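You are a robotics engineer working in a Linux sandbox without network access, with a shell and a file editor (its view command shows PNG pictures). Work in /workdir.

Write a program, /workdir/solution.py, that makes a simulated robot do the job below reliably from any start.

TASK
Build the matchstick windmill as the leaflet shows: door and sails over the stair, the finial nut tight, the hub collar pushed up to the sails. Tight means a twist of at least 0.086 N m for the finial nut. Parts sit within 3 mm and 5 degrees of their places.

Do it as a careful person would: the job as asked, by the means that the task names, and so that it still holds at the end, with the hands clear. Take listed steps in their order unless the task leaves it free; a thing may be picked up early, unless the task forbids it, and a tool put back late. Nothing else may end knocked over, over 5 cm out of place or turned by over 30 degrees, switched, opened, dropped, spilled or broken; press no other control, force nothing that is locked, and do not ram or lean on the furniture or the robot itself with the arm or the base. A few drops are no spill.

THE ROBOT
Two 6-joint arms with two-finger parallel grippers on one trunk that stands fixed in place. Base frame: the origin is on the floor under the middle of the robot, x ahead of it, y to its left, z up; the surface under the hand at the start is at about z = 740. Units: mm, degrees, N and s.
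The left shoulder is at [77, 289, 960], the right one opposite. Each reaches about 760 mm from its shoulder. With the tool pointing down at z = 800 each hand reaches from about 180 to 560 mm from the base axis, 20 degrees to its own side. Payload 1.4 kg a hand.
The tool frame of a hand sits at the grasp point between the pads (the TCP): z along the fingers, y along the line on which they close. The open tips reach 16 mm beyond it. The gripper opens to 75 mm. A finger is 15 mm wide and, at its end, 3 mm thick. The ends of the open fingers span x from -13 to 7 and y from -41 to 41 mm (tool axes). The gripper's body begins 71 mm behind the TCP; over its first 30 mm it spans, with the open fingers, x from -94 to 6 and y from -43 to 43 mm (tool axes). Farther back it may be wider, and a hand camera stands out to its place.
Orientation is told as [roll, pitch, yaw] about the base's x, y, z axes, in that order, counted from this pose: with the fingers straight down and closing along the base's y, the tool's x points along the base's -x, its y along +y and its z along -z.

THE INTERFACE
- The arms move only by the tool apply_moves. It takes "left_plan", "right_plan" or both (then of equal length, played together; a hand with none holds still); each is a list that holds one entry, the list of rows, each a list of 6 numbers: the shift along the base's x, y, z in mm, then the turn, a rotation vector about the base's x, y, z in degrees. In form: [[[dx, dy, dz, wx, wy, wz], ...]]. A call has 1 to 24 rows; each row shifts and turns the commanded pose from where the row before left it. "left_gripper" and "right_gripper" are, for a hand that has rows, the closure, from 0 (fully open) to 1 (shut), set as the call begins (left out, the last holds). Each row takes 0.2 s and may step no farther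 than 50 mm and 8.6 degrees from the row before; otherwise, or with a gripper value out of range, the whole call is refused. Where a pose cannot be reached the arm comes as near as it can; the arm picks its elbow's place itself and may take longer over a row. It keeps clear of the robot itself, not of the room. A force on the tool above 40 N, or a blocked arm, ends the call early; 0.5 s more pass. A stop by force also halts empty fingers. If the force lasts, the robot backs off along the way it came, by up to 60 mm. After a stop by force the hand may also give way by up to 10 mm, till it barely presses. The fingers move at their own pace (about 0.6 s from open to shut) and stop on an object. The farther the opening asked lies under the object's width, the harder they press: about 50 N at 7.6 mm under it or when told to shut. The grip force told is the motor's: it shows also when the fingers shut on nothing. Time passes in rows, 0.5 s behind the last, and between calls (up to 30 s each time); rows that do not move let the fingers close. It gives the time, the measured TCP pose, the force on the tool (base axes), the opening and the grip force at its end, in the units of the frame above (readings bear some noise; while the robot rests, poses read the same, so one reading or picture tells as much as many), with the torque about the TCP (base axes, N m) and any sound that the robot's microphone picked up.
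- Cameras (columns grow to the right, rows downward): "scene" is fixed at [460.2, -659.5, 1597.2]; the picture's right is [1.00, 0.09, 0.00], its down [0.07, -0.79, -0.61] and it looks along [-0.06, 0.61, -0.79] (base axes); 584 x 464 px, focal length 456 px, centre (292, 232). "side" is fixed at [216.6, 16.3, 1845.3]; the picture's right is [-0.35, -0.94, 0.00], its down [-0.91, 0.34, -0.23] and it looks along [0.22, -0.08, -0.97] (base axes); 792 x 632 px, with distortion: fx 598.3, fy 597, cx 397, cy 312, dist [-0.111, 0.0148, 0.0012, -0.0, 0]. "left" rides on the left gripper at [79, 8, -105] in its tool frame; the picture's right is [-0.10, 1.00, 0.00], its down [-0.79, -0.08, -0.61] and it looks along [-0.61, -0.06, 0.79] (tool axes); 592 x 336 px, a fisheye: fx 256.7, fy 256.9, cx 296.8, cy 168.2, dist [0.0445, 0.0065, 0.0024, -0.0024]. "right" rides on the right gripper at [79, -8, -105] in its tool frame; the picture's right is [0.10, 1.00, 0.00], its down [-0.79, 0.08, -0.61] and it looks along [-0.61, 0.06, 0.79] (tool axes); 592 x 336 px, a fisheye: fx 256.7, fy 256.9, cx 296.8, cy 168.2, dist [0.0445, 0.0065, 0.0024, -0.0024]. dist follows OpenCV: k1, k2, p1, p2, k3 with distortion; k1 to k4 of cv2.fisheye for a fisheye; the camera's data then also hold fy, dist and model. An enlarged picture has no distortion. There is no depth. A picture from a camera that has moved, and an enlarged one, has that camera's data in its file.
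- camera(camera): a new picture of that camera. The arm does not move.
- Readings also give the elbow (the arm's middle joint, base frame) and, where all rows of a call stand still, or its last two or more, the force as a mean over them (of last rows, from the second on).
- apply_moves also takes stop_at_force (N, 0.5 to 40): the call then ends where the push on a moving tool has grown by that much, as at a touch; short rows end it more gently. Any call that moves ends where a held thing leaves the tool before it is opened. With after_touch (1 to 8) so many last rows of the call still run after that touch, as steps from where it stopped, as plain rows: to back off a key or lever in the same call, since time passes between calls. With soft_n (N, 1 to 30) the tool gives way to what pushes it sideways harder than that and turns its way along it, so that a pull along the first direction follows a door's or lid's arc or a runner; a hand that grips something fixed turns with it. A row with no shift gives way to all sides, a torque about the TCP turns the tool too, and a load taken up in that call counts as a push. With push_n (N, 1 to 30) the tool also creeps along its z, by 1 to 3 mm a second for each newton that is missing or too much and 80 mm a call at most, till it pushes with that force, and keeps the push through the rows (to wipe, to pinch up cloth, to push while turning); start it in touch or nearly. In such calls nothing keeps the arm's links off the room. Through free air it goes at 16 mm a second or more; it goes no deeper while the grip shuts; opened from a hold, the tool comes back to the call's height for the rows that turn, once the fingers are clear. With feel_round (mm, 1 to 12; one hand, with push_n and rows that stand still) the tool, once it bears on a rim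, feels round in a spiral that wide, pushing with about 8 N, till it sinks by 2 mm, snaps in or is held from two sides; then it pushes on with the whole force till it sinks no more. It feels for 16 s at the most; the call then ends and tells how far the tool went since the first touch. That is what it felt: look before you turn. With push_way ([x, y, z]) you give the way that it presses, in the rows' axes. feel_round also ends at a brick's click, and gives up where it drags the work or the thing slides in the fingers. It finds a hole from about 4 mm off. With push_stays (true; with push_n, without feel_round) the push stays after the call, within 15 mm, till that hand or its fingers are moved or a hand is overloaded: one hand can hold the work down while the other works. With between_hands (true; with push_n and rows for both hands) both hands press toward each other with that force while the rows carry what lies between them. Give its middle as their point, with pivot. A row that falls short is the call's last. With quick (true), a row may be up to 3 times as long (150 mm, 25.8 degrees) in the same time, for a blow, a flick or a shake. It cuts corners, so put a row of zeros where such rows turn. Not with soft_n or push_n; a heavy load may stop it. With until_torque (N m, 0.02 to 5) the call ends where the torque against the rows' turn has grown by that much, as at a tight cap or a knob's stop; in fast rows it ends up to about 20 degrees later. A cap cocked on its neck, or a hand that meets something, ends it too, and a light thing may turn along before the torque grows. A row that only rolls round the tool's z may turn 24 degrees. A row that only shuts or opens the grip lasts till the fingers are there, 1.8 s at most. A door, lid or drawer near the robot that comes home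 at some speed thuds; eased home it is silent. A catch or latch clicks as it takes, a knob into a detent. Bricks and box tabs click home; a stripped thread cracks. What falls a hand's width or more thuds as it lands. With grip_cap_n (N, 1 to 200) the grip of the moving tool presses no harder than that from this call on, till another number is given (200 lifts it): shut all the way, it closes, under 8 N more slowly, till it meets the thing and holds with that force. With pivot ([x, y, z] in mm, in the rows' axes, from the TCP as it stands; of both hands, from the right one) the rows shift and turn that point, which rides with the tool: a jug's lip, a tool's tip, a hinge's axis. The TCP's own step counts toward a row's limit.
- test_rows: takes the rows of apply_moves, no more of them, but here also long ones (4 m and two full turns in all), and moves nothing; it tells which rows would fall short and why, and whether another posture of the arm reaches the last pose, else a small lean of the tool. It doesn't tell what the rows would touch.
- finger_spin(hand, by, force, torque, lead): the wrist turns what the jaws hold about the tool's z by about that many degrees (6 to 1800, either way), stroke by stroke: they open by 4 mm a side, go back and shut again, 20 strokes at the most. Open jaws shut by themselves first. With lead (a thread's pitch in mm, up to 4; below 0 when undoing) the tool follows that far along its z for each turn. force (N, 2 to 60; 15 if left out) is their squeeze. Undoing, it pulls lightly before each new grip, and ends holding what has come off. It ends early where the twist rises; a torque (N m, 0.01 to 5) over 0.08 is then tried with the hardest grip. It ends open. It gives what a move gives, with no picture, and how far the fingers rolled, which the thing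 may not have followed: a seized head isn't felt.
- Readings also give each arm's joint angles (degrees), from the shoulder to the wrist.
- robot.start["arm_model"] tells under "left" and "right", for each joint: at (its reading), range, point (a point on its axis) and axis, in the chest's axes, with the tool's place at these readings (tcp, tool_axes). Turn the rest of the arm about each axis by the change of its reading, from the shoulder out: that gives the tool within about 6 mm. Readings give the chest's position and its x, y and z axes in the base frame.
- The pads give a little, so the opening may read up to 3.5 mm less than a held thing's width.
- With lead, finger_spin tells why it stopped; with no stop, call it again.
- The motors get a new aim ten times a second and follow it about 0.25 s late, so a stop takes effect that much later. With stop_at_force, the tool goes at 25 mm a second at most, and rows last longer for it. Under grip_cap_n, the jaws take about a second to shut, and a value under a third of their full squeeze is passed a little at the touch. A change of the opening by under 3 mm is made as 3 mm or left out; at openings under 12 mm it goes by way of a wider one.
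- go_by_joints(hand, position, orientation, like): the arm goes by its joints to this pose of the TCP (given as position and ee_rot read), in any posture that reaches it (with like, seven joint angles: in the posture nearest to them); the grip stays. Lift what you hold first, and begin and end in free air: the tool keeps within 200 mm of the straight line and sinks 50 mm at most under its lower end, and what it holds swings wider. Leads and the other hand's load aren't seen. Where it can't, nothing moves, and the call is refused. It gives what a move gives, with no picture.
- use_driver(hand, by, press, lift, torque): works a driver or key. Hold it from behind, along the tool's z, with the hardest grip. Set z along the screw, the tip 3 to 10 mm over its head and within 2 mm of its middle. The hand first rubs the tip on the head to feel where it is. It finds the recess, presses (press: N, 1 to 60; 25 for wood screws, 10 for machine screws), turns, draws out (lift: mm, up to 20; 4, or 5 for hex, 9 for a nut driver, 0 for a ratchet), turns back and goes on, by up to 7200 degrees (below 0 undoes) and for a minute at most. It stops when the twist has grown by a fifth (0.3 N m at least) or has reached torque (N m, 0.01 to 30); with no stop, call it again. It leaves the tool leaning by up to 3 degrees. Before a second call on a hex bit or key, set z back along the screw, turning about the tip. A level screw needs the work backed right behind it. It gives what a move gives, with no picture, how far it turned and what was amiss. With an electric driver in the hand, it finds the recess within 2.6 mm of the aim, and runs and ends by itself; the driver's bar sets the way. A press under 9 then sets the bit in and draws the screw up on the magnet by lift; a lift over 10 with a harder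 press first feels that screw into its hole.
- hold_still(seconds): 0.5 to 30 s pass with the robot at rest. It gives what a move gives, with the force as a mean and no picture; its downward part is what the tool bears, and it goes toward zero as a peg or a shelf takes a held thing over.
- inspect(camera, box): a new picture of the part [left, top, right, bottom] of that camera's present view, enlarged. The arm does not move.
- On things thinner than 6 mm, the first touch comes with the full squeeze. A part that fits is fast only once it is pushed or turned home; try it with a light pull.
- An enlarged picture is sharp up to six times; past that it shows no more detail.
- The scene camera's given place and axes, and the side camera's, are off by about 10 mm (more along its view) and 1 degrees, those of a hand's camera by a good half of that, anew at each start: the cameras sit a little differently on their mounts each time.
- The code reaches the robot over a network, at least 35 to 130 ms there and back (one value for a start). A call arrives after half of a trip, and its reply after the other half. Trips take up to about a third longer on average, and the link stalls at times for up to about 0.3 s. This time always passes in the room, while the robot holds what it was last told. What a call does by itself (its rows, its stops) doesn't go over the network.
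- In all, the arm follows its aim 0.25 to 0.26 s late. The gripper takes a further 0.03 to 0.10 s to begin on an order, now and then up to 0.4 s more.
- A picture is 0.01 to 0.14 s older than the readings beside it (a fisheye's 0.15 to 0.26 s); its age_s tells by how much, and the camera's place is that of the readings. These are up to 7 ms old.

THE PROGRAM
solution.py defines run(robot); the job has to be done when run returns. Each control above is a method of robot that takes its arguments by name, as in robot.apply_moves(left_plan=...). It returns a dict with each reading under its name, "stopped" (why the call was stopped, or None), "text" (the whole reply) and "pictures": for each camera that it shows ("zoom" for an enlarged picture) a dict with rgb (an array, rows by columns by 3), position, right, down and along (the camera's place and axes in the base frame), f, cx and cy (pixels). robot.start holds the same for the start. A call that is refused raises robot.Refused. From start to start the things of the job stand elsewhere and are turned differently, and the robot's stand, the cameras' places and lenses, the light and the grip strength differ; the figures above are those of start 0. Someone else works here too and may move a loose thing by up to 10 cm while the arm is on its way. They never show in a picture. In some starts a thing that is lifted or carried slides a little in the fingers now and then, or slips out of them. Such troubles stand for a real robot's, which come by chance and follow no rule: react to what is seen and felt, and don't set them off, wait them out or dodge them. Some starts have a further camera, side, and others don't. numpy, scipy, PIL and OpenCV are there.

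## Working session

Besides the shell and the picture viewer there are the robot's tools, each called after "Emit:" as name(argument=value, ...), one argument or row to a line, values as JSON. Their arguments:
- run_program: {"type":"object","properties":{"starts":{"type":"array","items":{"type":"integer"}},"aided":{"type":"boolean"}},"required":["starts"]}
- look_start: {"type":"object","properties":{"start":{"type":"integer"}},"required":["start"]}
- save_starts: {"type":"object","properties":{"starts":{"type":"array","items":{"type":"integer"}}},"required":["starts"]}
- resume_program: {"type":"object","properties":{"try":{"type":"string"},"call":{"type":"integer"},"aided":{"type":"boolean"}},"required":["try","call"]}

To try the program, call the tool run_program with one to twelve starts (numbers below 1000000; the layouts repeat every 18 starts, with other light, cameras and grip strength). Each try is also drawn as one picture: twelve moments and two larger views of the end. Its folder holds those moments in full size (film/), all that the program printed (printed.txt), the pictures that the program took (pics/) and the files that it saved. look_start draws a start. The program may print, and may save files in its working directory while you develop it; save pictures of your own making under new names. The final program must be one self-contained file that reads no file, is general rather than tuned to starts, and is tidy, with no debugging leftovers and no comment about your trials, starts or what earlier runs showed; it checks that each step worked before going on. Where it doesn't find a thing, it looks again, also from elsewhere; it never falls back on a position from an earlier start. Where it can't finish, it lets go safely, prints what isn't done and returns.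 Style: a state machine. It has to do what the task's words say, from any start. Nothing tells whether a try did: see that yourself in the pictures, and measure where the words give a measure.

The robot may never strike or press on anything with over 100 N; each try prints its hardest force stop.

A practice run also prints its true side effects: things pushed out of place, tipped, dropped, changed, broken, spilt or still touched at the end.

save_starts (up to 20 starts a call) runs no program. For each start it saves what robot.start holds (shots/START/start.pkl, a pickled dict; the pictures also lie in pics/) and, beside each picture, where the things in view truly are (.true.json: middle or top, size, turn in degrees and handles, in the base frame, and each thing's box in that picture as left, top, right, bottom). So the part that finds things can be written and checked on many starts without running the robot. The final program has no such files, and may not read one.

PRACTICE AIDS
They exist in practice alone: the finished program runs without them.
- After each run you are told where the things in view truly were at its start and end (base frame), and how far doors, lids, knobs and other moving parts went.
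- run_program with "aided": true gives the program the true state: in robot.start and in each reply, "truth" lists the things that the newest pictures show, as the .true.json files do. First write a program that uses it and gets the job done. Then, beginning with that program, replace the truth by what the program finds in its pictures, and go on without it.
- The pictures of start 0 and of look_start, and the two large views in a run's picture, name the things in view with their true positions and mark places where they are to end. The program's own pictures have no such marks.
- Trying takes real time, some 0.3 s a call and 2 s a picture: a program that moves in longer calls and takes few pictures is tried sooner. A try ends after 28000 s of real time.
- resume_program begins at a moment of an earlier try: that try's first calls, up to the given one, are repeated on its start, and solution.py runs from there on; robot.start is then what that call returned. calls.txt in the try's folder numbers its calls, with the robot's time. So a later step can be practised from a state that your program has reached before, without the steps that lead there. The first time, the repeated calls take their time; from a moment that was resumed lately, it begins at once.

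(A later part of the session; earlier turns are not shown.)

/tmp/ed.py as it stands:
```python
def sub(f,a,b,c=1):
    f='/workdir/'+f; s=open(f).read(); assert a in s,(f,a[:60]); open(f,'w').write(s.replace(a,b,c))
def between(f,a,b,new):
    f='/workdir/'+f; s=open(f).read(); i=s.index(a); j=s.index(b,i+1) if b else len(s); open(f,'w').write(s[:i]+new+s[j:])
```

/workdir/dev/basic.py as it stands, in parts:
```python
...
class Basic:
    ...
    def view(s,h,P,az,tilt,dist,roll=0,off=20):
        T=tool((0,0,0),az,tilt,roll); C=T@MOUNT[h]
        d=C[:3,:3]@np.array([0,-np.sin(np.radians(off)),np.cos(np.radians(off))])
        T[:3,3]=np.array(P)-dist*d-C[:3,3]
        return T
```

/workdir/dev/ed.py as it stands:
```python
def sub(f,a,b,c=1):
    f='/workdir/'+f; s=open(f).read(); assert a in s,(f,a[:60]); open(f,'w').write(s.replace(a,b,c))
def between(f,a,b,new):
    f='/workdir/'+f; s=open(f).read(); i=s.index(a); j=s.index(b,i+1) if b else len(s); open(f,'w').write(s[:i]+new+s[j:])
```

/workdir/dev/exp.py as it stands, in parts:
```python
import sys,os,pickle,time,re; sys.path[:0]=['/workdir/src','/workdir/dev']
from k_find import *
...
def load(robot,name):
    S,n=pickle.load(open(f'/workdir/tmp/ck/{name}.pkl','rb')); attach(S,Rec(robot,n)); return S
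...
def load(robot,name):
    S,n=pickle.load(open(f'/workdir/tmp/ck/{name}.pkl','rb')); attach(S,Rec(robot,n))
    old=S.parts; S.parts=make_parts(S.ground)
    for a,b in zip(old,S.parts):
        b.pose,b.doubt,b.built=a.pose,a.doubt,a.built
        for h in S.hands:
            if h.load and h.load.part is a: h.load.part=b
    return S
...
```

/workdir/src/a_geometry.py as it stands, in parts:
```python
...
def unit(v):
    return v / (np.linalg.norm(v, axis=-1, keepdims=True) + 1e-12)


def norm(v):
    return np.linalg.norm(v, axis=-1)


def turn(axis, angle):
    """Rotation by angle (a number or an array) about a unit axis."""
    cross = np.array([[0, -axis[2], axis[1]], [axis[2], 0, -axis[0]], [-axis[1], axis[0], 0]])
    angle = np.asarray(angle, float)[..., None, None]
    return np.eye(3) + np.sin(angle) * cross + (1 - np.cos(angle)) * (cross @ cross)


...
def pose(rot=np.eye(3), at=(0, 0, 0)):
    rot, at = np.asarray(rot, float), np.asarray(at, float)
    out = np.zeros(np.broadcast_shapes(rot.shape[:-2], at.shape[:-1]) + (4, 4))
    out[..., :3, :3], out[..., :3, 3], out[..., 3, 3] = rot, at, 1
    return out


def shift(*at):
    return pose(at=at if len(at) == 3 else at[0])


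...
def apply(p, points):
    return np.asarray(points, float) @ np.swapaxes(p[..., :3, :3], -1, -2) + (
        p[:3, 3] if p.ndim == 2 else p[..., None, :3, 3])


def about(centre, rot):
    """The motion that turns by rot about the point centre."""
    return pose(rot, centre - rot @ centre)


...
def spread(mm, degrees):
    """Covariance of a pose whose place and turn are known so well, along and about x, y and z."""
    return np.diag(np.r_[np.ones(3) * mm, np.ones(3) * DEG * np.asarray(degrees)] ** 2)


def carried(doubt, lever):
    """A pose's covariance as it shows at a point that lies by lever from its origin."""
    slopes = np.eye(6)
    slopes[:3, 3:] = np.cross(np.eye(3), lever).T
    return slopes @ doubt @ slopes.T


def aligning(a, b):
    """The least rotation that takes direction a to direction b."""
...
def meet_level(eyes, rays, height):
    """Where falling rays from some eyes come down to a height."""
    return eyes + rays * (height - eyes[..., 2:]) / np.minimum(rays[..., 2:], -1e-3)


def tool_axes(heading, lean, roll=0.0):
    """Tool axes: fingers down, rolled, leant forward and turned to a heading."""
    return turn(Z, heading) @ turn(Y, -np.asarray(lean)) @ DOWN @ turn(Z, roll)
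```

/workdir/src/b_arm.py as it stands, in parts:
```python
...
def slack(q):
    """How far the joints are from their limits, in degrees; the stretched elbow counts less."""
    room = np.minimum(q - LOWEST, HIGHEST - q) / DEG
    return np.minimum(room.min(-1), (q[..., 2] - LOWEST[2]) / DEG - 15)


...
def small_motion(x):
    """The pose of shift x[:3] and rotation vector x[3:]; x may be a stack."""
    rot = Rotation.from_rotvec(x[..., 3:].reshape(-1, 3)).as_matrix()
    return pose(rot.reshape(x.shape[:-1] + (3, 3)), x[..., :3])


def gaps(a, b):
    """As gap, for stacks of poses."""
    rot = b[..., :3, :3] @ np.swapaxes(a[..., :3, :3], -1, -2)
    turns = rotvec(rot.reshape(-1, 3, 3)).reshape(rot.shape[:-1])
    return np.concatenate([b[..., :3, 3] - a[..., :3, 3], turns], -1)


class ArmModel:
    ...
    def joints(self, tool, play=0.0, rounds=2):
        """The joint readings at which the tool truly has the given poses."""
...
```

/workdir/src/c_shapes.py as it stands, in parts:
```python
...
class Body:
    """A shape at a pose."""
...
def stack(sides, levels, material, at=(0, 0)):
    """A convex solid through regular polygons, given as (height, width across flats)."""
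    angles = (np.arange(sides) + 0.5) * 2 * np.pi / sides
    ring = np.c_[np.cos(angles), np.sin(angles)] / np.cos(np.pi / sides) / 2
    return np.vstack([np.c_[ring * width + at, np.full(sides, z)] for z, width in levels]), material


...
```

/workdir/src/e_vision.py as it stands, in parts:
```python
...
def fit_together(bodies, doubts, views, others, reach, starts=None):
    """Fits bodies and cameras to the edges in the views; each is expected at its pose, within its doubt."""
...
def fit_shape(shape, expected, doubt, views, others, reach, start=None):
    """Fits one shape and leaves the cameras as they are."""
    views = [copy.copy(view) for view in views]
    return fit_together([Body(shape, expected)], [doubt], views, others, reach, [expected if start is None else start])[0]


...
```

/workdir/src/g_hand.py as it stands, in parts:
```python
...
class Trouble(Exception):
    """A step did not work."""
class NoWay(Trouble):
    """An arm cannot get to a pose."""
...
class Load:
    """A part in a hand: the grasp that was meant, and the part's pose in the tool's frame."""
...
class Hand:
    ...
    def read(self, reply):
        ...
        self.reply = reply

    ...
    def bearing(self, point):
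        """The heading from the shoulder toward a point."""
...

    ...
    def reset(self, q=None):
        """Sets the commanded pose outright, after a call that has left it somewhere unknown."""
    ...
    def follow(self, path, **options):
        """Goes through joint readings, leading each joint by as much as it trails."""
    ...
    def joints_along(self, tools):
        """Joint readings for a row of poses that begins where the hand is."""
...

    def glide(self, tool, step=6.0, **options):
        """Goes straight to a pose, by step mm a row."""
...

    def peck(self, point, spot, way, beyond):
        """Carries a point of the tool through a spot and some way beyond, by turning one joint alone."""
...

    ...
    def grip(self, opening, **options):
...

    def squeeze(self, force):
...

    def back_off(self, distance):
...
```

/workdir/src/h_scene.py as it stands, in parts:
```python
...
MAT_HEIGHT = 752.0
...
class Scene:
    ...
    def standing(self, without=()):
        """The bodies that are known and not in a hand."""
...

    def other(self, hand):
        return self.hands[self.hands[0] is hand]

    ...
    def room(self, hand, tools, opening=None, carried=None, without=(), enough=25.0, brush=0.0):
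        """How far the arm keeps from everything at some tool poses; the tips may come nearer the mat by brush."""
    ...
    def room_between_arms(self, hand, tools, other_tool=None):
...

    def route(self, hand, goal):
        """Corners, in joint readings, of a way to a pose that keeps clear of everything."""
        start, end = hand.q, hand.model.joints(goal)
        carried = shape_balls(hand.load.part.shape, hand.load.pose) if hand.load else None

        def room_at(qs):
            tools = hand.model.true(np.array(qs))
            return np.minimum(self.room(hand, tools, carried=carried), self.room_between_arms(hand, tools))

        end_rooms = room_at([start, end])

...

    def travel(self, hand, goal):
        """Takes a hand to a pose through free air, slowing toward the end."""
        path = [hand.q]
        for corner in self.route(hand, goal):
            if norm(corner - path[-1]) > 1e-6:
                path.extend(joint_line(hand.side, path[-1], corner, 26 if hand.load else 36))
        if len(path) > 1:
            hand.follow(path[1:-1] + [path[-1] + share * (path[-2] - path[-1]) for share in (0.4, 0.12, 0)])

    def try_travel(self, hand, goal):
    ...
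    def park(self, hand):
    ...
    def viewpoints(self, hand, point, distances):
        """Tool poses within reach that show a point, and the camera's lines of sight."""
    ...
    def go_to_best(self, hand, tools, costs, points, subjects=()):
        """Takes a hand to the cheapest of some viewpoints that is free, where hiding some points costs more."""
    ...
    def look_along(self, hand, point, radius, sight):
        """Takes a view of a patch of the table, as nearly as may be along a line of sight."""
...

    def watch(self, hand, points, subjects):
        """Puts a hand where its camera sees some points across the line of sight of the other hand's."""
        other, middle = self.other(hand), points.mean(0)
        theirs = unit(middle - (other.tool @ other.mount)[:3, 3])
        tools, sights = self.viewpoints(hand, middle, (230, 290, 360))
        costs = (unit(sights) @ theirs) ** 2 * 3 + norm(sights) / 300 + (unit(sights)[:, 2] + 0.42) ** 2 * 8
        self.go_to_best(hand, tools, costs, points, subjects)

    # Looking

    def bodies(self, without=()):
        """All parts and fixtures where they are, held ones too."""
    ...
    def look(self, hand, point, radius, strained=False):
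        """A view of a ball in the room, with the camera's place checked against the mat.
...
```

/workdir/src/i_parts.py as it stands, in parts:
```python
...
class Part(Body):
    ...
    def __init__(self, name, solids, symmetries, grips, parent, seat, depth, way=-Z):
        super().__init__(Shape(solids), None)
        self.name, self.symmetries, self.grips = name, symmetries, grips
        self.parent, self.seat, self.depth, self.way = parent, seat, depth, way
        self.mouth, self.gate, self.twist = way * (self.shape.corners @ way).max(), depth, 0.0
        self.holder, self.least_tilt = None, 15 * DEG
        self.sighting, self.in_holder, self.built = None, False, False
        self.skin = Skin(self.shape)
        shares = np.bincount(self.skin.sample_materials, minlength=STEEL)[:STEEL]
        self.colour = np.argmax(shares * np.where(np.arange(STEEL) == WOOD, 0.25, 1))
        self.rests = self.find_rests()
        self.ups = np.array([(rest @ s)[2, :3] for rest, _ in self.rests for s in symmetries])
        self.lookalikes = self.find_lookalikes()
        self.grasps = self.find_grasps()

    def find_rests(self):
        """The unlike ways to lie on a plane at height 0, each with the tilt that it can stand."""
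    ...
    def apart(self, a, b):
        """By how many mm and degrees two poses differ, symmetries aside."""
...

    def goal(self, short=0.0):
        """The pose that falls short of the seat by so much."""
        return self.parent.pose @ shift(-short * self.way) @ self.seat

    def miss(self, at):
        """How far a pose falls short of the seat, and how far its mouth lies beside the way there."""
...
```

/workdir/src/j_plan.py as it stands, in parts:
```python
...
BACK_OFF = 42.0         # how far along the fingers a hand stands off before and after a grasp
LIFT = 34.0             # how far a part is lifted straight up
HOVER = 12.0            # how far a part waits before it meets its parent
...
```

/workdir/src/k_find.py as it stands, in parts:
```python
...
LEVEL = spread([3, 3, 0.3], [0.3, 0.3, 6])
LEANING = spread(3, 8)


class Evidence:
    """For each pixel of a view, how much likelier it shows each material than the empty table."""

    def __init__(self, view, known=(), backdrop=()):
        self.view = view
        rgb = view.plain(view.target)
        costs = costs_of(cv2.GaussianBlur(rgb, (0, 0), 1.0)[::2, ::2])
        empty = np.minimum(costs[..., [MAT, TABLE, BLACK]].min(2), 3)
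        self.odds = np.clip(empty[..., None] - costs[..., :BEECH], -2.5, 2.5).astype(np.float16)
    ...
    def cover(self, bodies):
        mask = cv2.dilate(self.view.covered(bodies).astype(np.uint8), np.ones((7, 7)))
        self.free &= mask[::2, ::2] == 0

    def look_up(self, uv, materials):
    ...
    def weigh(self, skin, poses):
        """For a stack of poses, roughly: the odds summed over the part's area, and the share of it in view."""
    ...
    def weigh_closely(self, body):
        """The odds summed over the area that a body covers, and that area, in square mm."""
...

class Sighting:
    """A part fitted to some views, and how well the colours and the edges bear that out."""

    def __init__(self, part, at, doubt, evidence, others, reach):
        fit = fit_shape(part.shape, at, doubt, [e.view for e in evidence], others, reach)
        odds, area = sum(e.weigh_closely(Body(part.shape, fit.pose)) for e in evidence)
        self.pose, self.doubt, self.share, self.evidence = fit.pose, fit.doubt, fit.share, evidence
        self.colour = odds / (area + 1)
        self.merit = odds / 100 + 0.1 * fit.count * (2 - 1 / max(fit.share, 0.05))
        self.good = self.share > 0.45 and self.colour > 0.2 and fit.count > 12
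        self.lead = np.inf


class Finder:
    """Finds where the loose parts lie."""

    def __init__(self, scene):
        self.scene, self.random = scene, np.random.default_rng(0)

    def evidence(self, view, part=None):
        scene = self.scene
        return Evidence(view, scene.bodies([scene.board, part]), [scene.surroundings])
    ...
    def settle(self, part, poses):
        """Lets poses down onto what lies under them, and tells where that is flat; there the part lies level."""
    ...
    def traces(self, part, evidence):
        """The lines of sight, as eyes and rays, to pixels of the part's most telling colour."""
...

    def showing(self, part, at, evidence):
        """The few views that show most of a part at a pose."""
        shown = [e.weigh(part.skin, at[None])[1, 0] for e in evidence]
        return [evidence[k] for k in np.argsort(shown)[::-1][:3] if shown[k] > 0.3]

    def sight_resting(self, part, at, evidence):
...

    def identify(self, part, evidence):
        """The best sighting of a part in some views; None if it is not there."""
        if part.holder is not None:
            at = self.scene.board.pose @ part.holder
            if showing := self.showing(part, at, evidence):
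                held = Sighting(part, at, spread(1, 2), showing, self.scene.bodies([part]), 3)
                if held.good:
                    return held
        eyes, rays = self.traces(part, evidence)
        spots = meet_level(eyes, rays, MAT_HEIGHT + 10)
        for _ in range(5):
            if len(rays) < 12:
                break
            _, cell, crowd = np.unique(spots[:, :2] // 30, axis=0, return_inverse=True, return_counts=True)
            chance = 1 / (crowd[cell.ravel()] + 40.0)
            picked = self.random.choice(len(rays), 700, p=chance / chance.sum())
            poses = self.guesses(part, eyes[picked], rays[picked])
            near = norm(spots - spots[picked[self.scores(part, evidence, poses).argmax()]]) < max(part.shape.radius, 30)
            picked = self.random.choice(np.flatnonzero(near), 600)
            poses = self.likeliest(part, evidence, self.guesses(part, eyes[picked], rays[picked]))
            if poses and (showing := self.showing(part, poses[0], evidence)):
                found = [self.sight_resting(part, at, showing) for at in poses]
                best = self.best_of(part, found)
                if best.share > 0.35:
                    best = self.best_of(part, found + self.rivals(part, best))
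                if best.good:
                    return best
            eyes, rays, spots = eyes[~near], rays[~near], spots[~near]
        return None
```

```bash
cd /workdir && export OMP_NUM_THREADS=1 OPENBLAS_NUM_THREADS=1 && python3 - <<'E'
import sys; sys.path.insert(0,'dev')
from ed import *
sub('src/k_find.py','''        self.free &= mask[::2, ::2] == 0
''','''        self.free = self.free & (mask[::2, ::2] == 0)
''')
sub('src/k_find.py','''LEANING = spread(3, 8)
''','''LEANING = spread(3, 8)
# The middles of the patches, on a hand's own side of the board, in which it looks the table over.
PATCHES = [(110, 85), (-110, 85), (-110, 255), (110, 255), (110, 425), (-110, 425)]
''')
between('src/k_find.py','class Sighting:','class Finder:','''class Sighting:
    """A part fitted to some views, and how well the colours and the edges bear that out."""

    def __init__(self, part, at, doubt, evidence, others, reach, start=None):
        fit = fit_shape(part.shape, at, doubt, [e.view for e in evidence], others, reach, start)
        odds, area = sum(e.weigh_closely(Body(part.shape, fit.pose)) for e in evidence)
        self.pose, self.doubt, self.share = fit.pose, fit.doubt, fit.share
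        self.evidence, self.colour = [copy.copy(e) for e in evidence], odds / (area + 1)
        self.merit = odds / 100 + 0.1 * fit.count * (2 - 1 / max(fit.share, 0.05))
        self.good = self.share > 0.45 and self.colour > 0.2 and fit.count > 12
        self.lead = np.inf

    def sights(self):
        return np.array([unit(self.pose[:3, 3] - e.view.pose[:3, 3]) for e in self.evidence])


''')
sub('src/k_find.py','''    def showing(self, part, at, evidence):
        """The few views that show most of a part at a pose."""
        shown = [e.weigh(part.skin, at[None])[1, 0] for e in evidence]
        return [evidence[k] for k in np.argsort(shown)[::-1][:3] if shown[k] > 0.3]
''','''    def shown(self, part, at, evidence):
        return np.array([e.weigh(part.skin, at[None])[1, 0] for e in evidence])

    def showing(self, part, at, evidence):
        """The few views that show most of a part at a pose."""
        shown = self.shown(part, at, evidence)
        return [evidence[k] for k in np.argsort(-shown)[:5] if shown[k] > 0.3]
''')
sub('src/k_find.py','''    def identify(self, part, evidence):
        """The best sighting of a part in some views; None if it is not there."""
        if part.holder is not None:
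            at = self.scene.board.pose @ part.holder
            if showing := self.showing(part, at, evidence):
                held = Sighting(part, at, spread(1, 2), showing, self.scene.bodies([part]), 3)
                if held.good:
                    return held
        eyes, rays = self.traces(part, evidence)
        spots = meet_level(eyes, rays, MAT_HEIGHT + 10)
        for _ in range(5):
''','''    def identify(self, part, evidence, near=None):
        """The best sighting of a part in some views, if need be only near a point; None if it is not there."""
        if part.holder is not None:
            at = self.scene.board.pose @ part.holder
            if showing := self.showing(part, at, evidence):
                held = Sighting(part, at, spread(1, 2), showing, self.scene.bodies([part]), 3)
                if held.share > 0.3 and held.colour > 0.5 and part.apart(held.pose, at)[0] < 3:
                    return held
        eyes, rays = self.traces(part, evidence)
        if near is not None:
            close = norm(np.cross(near - eyes, rays)) < part.shape.radius + 10
            eyes, rays = eyes[close], rays[close]
        spots = meet_level(eyes, rays, MAT_HEIGHT + 10)
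        for _ in range(5):
''')
sub('src/k_find.py','''            near = norm(spots - spots[picked''','''            close = norm(spots - spots[picked''')
sub('src/k_find.py','np.flatnonzero(near), 600','np.flatnonzero(close), 600')
sub('src/k_find.py','eyes[~near], rays[~near], spots[~near]','eyes[~close], rays[~close], spots[~close]')
s=open('src/k_find.py').read()+'''
    def record(self, part, sighting):
        part.pose, part.sighting = sighting.pose, sighting
        part.in_holder = part.holder is not None and part.apart(part.pose, self.scene.board.pose @ part.holder)[0] < 4
        note('seen', part, sighting)  #dev

    def record_all(self, views):
        """Notes every part that is not yet known and shows in some views, the showiest first."""
        evidence = [self.evidence(view) for view in views]
        order = sorted(self.scene.parts, key=lambda part: (part.holder is None, -part.showiness))
        for part in order + order:
            if part.pose is None and (sighting := self.identify(part, evidence)):
                self.record(part, sighting)
                for e in evidence:
                    e.cover([part])

    def view_of_patch(self, hand, point, swing=0.0):
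        self.scene.park(self.scene.other(hand))
        return self.scene.look_along(hand, point, 150, turn(Z, hand.bearing(point) + swing) @ (0.6, 0, -0.8))

    def survey(self):
        """Looks the whole table over."""
        views = []
        for hand, (x, y) in itertools.product(self.scene.hands, PATCHES):
            with contextlib.suppress(NoWay):
                views.append(self.view_of_patch(hand, apply(self.scene.board.pose, (x, y * hand.side, 0))))
        self.record_all(views)

    def search(self, part, near):
        """Looks for a part round a point and then all over the table, from changing directions."""
        scene = self.scene
        points = apply(scene.board.pose, [(x, y * side, 0) for x, y in PATCHES for side in (1, -1)])
        points = np.vstack([(*near[:2], MAT_HEIGHT), points[np.argsort(norm(points - near))]])
        for swing in (0, 50 * DEG, -50 * DEG):
            views = []
            for point in points:
                hand = scene.hands[int(point[1] < (0 if swing == 0 else 150 * np.sign(swing)))]
                with contextlib.suppress(NoWay):
                    views = views[-3:] + [self.view_of_patch(hand, point, swing)]
                    self.record_all(views)
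                if part.pose is not None:
                    return
        raise Trouble(f"the {part.name} is not to be found")

    def is_level(self, part):
        return (part.ups @ part.pose[2, :3]).max() > np.cos(2 * DEG)

    def is_clear(self, part):
        """Whether the views so far leave no doubt how a part lies."""
        sighting = part.sighting
        sights = sighting.sights()
        return part.in_holder or (sighting.lead > 2 and self.shown(part, part.pose, sighting.evidence).max() > 0.7
                                  and (self.is_level(part) or (sights @ sights.T).min() < np.cos(25 * DEG)))

    def view_from_elsewhere(self, part):
        """A close view of a part from a direction unlike those from which it has been seen."""
        scene, options = self.scene, []
        for hand in scene.hands:
            tools, sights = scene.viewpoints(hand, part.centre, (230, 300, 380))
            costs = (4 * (unit(sights) @ part.sighting.sights().T).max(1) + norm(sights) / 300
                     + 3 * (unit(sights)[:, 2] + 0.6) ** 2)
            options.append((np.sort(costs)[:8].mean() if len(costs) else np.inf, hand, tools, costs))
        for _, hand, tools, costs in sorted(options, key=lambda option: option[0]):
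            with contextlib.suppress(NoWay):
                scene.park(scene.other(hand))
                scene.go_to_best(hand, tools, costs, apply(part.pose, part.skin.samples[:12]), [part])
                return scene.look(hand, part.centre, part.shape.radius + 35)
        raise NoWay(f"no camera gets a view of the {part.name}")

    def examine(self, part):
        """Looks at a part from further directions until it is clear how it lies."""
        for _ in range(3):
            if not self.is_clear(part):
                new = self.evidence(self.view_from_elsewhere(part), part)
                stayed = new.weigh(part.skin, part.pose[None])[0, 0] > 0
                sighting = self.identify(part, [new] + part.sighting.evidence[:4] * stayed, part.centre)
                if sighting is None:
                    raise Missing(part)
                self.record(part, sighting)

    def confirm(self, hand, part):
        """Checks and refines a loose part's pose from where a hand is."""
        evidence = [self.evidence(self.scene.look(hand, part.centre, part.shape.radius + 25), part)]
        doubt = spread(1, 2) if part.in_holder else LEVEL if self.is_level(part) else spread(1.5, 3)
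        sighting = Sighting(part, part.pose, doubt, evidence, self.scene.bodies([part]), 4)
        note('confirm', part, sighting)  #dev
        mm, degrees = part.apart(sighting.pose, part.pose)
        if sighting.share > (0.35 if part.in_holder else 0.5) and sighting.colour > 0.2 and mm < 5 and degrees < 12:
            part.pose = sighting.pose
        elif sighting := self.identify(part, evidence):
            self.record(part, sighting)
            raise Trouble(f"the {part.name} lies otherwise than was thought")
        else:
            raise Missing(part)

    def sight_load(self, hand, views, thorough=False):
        """Finds how a part sits in a hand, also after it has slid or turned between the pads."""
        part, tool = hand.load.part, views[0].tool
        evidence, others = [self.evidence(view, part) for view in views], self.scene.bodies([part])
        axes = block_diag(tool[:3, :3], tool[:3, :3])
        doubt = axes @ spread([2.5, 0.7, 2.5], [1.5, 5, 1.5]) @ axes.T

        def sight(at, slack=1):
            return Sighting(part, at, carried(doubt * slack, at[:3, 3] - tool[:3, 3]), evidence, others, 3)

        found = [sight(tool @ hand.load.pose)]
        if found[0].share < 0.6 or not found[0].good:
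            slides = np.stack(np.meshgrid(range(-15, 16, 3), 0, range(-15, 22, 3)), -1).reshape(-1, 3)
            poses = (tool @ pose(turn(Y, np.arange(-48, 49, 6) * DEG)[:, None], slides)
                     @ hand.load.pose).reshape(-1, 4, 4)
            scores = sum(e.weigh(part.skin, poses)[0] for e in evidence)
            for _ in range(4):
                best = poses[scores.argmax()]
                found.append(sight(best, 4))
                scores[norm(gaps(poses, best[None]) * [1, 1, 1, 30, 30, 30]) < 7] = -np.inf
        best = max(found, key=lambda s: s.merit)
        if thorough:
            rival = max([sight(best.pose @ turned) for turned in part.lookalikes] + [best], key=lambda s: s.merit)
            best = rival if rival.merit > best.merit + 2 else best
        note('load', part, best, tool @ hand.load.pose, len(found))  #dev
        if best.share < 0.35 or best.colour < 0:
            raise Trouble(f"the {part.name} is not seen in the hand")
        hand.load.pose = inv(tool) @ best.pose
'''
s=s.replace('''class Evidence:''','''class Missing(Trouble):
    """A part is not where it was thought to be."""

    def __init__(self, part):
        super().__init__(f"the {part.name} is not where it was")
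        part.forget()


class Evidence:''',1)
open('src/k_find.py','w').write(s)
sub('src/i_parts.py','''        self.sighting, self.in_holder, self.built = None, False, False
''','''        self.sighting, self.last_place, self.in_holder, self.built = None, None, False, False
''')
sub('src/i_parts.py','''        self.rests = self.find_rests()
''','''        self.showiness = self.skin.areas.mean() * np.mean(self.skin.materials < STEEL) * (2 + (self.colour != WOOD))
        self.rests = self.find_rests()
''')
sub('src/i_parts.py','''    def goal(self, short=0.0):''','''    def forget(self):
        if self.pose is not None:
            self.last_place = self.centre
        self.pose, self.sighting, self.in_holder, self.built = None, None, False, False

    def goal(self, short=0.0):''')
E
cat > src/l_work.py <<'E'
from k_find import *

# ----------------------------------------------------------------------------
# Handling: taking a part, setting it down, and joining it to the mill
# ----------------------------------------------------------------------------

GRIP_FORCE = 25.0
SEATED = 0.9            # how far a part may fall short of its seat


class Fitter:
    """Takes parts and puts them together."""

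    def __init__(self, scene, finder):
        self.scene, self.finder = scene, finder

    def close_on(self, hand, part, width, force=GRIP_FORCE):
        hand.squeeze(force)
        note('closed', hand.opening, width)  #dev
        if not max(width - 4.5, 0.8) < hand.opening < width + 2.5:
            raise Trouble(f"the fingers have not closed on the {part.name} as they should")

    def take(self, part, move):
        """Grips a part and lifts it."""
        scene, hand, grasp = self.scene, move.hand, move.grasp
        skew = inv(part.pose) @ move.source
        scene.park(scene.other(hand))
        scene.travel(hand, move.source @ grasp.tool @ shift(0, 0, -BACK_OFF), move.pick_opening)
        self.finder.confirm(hand, part)
        tool = part.pose @ skew @ grasp.tool
        hand.glide(tool @ shift(0, 0, -18))
        hand.glide(tool, 4)
        missed = gap(np.eye(4), inv(hand.tool) @ tool)
        note('missed', missed)  #dev
        self.close_on(hand, part, grasp.width)
        hand.load = Load(part, grasp, small_motion(missed * [1, 0, 1, 0, 1, 0]) @ inv(grasp.tool))
        part.in_holder = False
        hand.glide(shift(LIFT * Z) @ hand.tool)
        self.check_load(hand)

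    def check_load(self, hand):
        part = hand.load.part
        centre = apply(hand.tool @ hand.load.pose, part.shape.centre)
        self.finder.sight_load(hand, [self.scene.look(hand, centre, part.shape.radius + 25)])

    def let_go(self, hand, opening):
        part = hand.load.part
        part.pose = hand.tool @ hand.load.pose
        hand.grip(opening)
        hand.load = None
        hand.back_off(BACK_OFF)

    def set_down(self, move):
        """Leaves the held part on the mat."""
        hand, part = move.hand, move.hand.load.part
        self.scene.travel(hand, shift(LIFT * Z) @ move.target @ inv(hand.load.pose))
        self.check_load(hand)
        hand.glide(shift(8 * Z) @ move.target @ inv(hand.load.pose))
        hand.glide(shift(-1.5 * Z) @ move.target @ inv(hand.load.pose), 3)
        self.let_go(hand, move.leave_opening)
        part.pose = self.finder.settle(part, part.pose[None])[0][0]
        self.finder.confirm(hand, part)

    # Joining

    def views_of_joint(self, hand, part, strained=False):
        at = hand.tool @ hand.load.pose if hand.load else part.pose
        middle = (apply(at, part.shape.centre) + apply(part.goal(), part.mouth)) / 2
        radius = max(part.shape.radius + 25, 55)
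        return [self.scene.look(hand, middle, radius, strained), self.scene.look(self.scene.other(hand), middle, radius)]

    def fit_joint(self, part, at, doubt, views, reach):
        """Fits a part and its parent together; gives both fits."""
        parent = part.parent
        play = spread([0.5, 0.5, 0.1], [0.1, 0.1, 0.5]) if parent is self.scene.ground else spread([1, 1, 0.4], [1, 1, 2])
        fits = fit_together([Body(part.shape, at), parent], [doubt, play * (reach / 2.5) ** 2], views,
                            self.scene.standing([part, parent]), reach)
        note('joint', part, at, fits, views)  #dev
        return fits

    def measure(self, hand, strained=False):
        """Finds the held part and its parent from both cameras; tells how far it falls short of its seat.

        Under strain the mill gives way a little, so the parent's pose at rest is kept.
        """
        part, views = hand.load.part, self.views_of_joint(hand, hand.load.part, strained)
        tool, reach = views[0].tool, 4 if strained else 2.5
        own, parent = self.fit_joint(part, tool @ hand.load.pose, spread(1, 2), views, reach)
        if own.share < 0.5:
            self.finder.sight_load(hand, [copy.copy(view) for view in views])
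            own, parent = self.fit_joint(part, views[0].tool @ hand.load.pose, spread(1, 2), views, reach)
        if min(own.share, parent.share) < 0.35:
            raise Trouble(f"the {part.name} and its seat are not seen well")
        hand.load.pose = inv(hand.tool) @ own.pose
        rest, self.rocked = part.parent.pose, gap(part.parent.pose, parent.pose)
        if not strained:
            self.scene.move(part.parent, parent.pose)
        return part.miss(part.parent.pose @ inv(parent.pose) @ own.pose)[0]

    def hold_at(self, hand, short):
        """The tool's pose that holds the part so far short of its seat."""
        return hand.load.part.goal(short) @ inv(hand.load.pose)

    def present(self, move):
        """Brings the held part before its seat and the other camera to watch, and checks how it is held."""
        scene, hand, part = self.scene, move.hand, move.hand.load.part
        hand.load.pose = hand.load.pose @ inv(move.target) @ part.goal()
        scene.travel(hand, self.hold_at(hand, part.depth + HOVER))
        points = apply(np.array([part.goal(0), part.goal(part.depth + 4)]), part.skin.samples[:10])
        scene.watch(scene.other(hand), points.reshape(-1, 3), [part.parent])
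        self.finder.sight_load(hand, self.views_of_joint(hand, part), thorough=True)

    def enter(self, hand):
        """Gets the held part's mouth past the tight place."""
        part, random = hand.load.part, np.random.default_rng(0)
        for attempt in range(8):
            hand.glide(self.hold_at(hand, part.depth + 4), 3)
            self.measure(hand)
            way = part.parent.pose[:3, :3] @ part.way
            aside = np.cross(way, random.normal(size=3)) * 0.4 * (attempt > 2)
            hand.peck(apply(hand.load.pose, part.mouth), apply(part.goal(part.gate - 0.3), part.mouth) + aside, way, 4.5)
            short = part.miss(hand.tool @ hand.load.pose)[0]
            note('peck', attempt, short, part.gate, hand.force)  #dev
            if short < part.gate - 1 and self.measure(hand, strained=True) < part.gate - 1.5:
                return
        raise Trouble(f"the {part.name} does not go on")

    def push_home(self, hand):
        """Slides the held part along to its seat."""
        part, extra = hand.load.part, 0.5
        short = part.miss(hand.tool @ hand.load.pose)[0]
        for _ in range(7):
            level = abs(part.way[2]) < 0.5
            hand.glide(self.hold_at(hand, 0.25 * short if level and short > 9 else -extra - (not level)), 3)
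            before, short = short, self.measure(hand, strained=True)
            note('push', short, self.rocked, hand.force)  #dev
            if short < SEATED:
                return
            if norm(self.rocked[:3]) > 5:
                break
            extra += 1.5 * (before - short < 2)
        raise Trouble(f"the {part.name} does not go home")

    def check_seat(self, hand, part):
        """Finds from both cameras how far a part that has been let go falls short of its seat."""
        own, parent = self.fit_joint(part, part.pose, spread(2, 3), self.views_of_joint(hand, part), 3)
        if min(own.share, parent.share) < 0.35:
            raise Trouble(f"the {part.name} is not seen in its seat")
        self.scene.move(part.parent, parent.pose)
        part.pose = own.pose
        short, aside = part.miss(part.pose)
        note('seat', part, short, aside)  #dev
        if aside > 3:
            raise Trouble(f"the {part.name} sits beside its seat")
        return short
E
cat > src/m_screw.py <<'E'
from l_work import *

# ----------------------------------------------------------------------------
# The finial nut, and the twist that tightening it leaves in the tower
# ----------------------------------------------------------------------------

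TIGHT = 0.17            # the torque at which the hand stops, in N m, well over what is asked
NUT_WIDTH, NUT_OPENING = 17.8, 36.0


def nut_tool(base, heading, lean):
    """The tool's poses that grip the upright nut from some headings."""
    rot = tool_axes(heading, lean)
    return pose(rot, base + 2 * turn(Z, heading)[..., 0] + (3 + 6 * np.sin(lean)) * Z - FINGER[0][0] * rot[..., 2])


class Screwer(Fitter):
    """Also screws the nut on."""

    def swing(self, hand, centre, angle, **options):
        """Turns the tool about an upright axis."""
        angles = np.linspace(0, angle, int(abs(angle) / (3 * DEG)) + 2)[1:]
        hand.follow(hand.joints_along(np.array([about(centre, turn(Z, a)) @ hand.tool for a in angles])), **options)

    def start_thread(self, hand):
        """Turns the held nut, which rests on its screw, into the thread."""
        nut = hand.load.part
        for _ in range(3):
            at = hand.tool @ hand.load.pose
            upright = aligning(at[:3, 2], nut.parent.pose[:3, 2]) @ at[:3, :3]
            tool = pose(upright, nut.goal(min(nut.miss(at)[0], 6.5) - 2)[:3, 3]) @ inv(hand.load.pose)
            turns = [about(nut.goal()[:3, 3], turn(Z, a)) for a in np.linspace(0, nut.twist / 3, 9)[1:]]
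            hand.follow(hand.joints_along(np.array(turns) @ tool))

    def stroke(self, nut):
        """The hand, lean and headings for the longest stroke that the arms can make round the nut."""
        headings, options = np.radians(np.arange(170, -171, -4.0)), []
        for hand, lean in itertools.product(self.scene.hands, np.radians([25, 32, 40, 48, 56])):
            tools = nut_tool(nut.pose[:3, 3], headings, lean)
            q = hand.model.joints(tools, rounds=0)
            free = (slack(q) > 8) & (q[:, 2] > 55 * DEG)
            if free.any():
                free[free] = self.scene.room(hand, tools[free], NUT_OPENING, [nut, nut.parent], 8) > 0
            for run in np.split(np.arange(len(free)), np.flatnonzero(np.diff(free)) + 1):
                if free[run[0]] and len(run) > 5:
                    spare = max(len(run) - 27, 0)
                    run = run[spare // 2:][:27]
                    stretch = max(85 - q[run, 2].mean() / DEG, 0)
                    options.append((len(run) - abs(lean / DEG - 36) / 4 - stretch / 4, hand, lean, headings[run]))
        if not options:
            raise NoWay("no hand can turn the finial nut")
        return max(options, key=lambda option: option[0])[1:]

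    def watch_nut(self, watcher, nut):
        """Follows the nut and the mill from the watching camera; tells how far the nut has yet to go."""
        views = [self.scene.look(watcher, nut.parent.pose[:3, 3] + 25 * Z, 75)]
        own, parent = self.fit_joint(nut, nut.pose, spread(1.5, 1), views, 4)
        if min(own.share, parent.share) < 0.35:
            raise Trouble("the finial nut is not seen on its screw")
        self.scene.move(nut.parent, parent.pose)
        short = nut.miss(own.pose)[0]
        nut.pose = nut.goal(short)
        return short

    def twist(self, hand, nut, lean, headings, force, torque):
        """One stroke; tells whether the nut withstood the torque."""
        self.close_on(hand, nut, NUT_WIDTH, force)
        try:
            hand.follow(hand.joints_along(nut_tool(nut.pose[:3, 3], headings[1:], lean)), until_torque=torque)
            withstood = False
        except Stopped as stop:
            withstood = "torque" in str(stop)
            hand.reset()
        note('stroke', force, withstood, hand.reply[f"{hand.name}_moment"])  #dev
        hand.grip(NUT_OPENING)
        reached = np.arctan2(hand.tool[1, 2], hand.tool[0, 2])
        back = np.linspace(reached, headings[0], int(abs(headings[0] - reached) / (7 * DEG)) + 2)[1:]
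        hand.follow(hand.joints_along(nut_tool(nut.pose[:3, 3], back, lean)))
        return withstood

    def screw_down(self, nut):
        """Turns the nut down its thread, stroke by stroke, and tightens it."""
        scene, (hand, lean, headings) = self.scene, self.stroke(nut)
        watcher, first = scene.other(hand), nut_tool(nut.pose[:3, 3], headings[0], lean)
        note('strokes', hand.name, lean / DEG, headings[0] / DEG, headings[-1] / DEG)  #dev
        scene.park(watcher)
        scene.travel(hand, first @ shift(0, 0, -30), NUT_OPENING)
        sweep = nut_tool(nut.pose[:3, 3], headings[::4], lean)
        scene.watch(watcher, apply(nut.pose, nut.skin.samples[:12]), [nut], sweep)
        scene.look(hand, nut.centre, 60)
        shorts = [self.watch_nut(watcher, nut)]
        hand.glide(nut_tool(nut.pose[:3, 3], headings[0], lean), 4)
        while True:
            withstood = any(self.twist(hand, nut, lean, headings, 12, 0.1) for _ in range(3))
            shorts.append(self.watch_nut(watcher, nut))
            note('nut', shorts[-1], withstood)  #dev
            if shorts[-1] < 1 and withstood:
                break
            if len(shorts) > 6 and shorts[-1] > shorts[-7] - 0.8:
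                raise Trouble("the finial nut does not run down its thread")
        held = [False]
        while not all(held[-2:]):
            if len(held) > 8:
                raise Trouble("the finial nut does not get tight")
            held.append(self.twist(hand, nut, lean, headings, GRIP_FORCE, TIGHT))
        hand.back_off(30)
E
python3 - <<'E'
import sys; sys.path.insert(0,'/workdir/dev')
from ed import *
sub('src/h_scene.py','''    def other(self, hand):''','''    def move(self, body, at):
        """Notes a new pose of the ground or a built part; what is built on it goes along."""
        for part in self.parts:
            if part.built and part.parent is body:
                self.move(part, at @ inv(body.pose) @ part.pose)
        body.pose = at

    def other(self, hand):''')
sub('src/h_scene.py','''    def route(self, hand, goal):
        """Corners, in joint readings, of a way to a pose that keeps clear of everything."""
''','''    def route(self, hand, goal, opening):
        """Corners, in joint readings, of a way to a pose that keeps clear of everything."""
''')
sub('src/h_scene.py','self.room(hand, tools, carried=carried)','self.room(hand, tools, opening, carried)')
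sub('src/h_scene.py','''    def travel(self, hand, goal):
        """Takes a hand to a pose through free air, slowing toward the end."""
        path = [hand.q]
        for corner in self.route(hand, goal):
''','''    def travel(self, hand, goal, opening=None):
        """Takes a hand to a pose through free air, slowing toward the end; its fingers may be set on the way."""
        path = [hand.q]
        for corner in self.route(hand, goal, opening):
''')
sub('src/h_scene.py','''        if len(path) > 1:
            hand.follow(path[1:-1] + [path[-1] + share * (path[-2] - path[-1]) for share in (0.4, 0.12, 0)])
''','''        if opening is not None:
            hand.grip(opening)
        if len(path) > 1:
            hand.follow(path[1:-1] + [path[-1] + share * (path[-2] - path[-1]) for share in (0.4, 0.12, 0)])
''')
sub('src/h_scene.py','''    def watch(self, hand, points, subjects):
        """Puts a hand where its camera sees some points across the line of sight of the other hand's."""
''','''    def watch(self, hand, points, subjects, sweep=()):
        """Puts a hand where its camera sees some points across the line of sight of the other hand's.

        It keeps clear of the poses through which the other hand is going to sweep.
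        """
''')
sub('src/h_scene.py','''        self.go_to_best(hand, tools, costs, points, subjects)

''','''        for tool in sweep:
            clear = self.room_between_arms(hand, tools, tool) > 35
            tools, costs = tools[clear], costs[clear]
        self.go_to_best(hand, tools, costs, points, subjects)

''')
E
```

```text
(no output)
```

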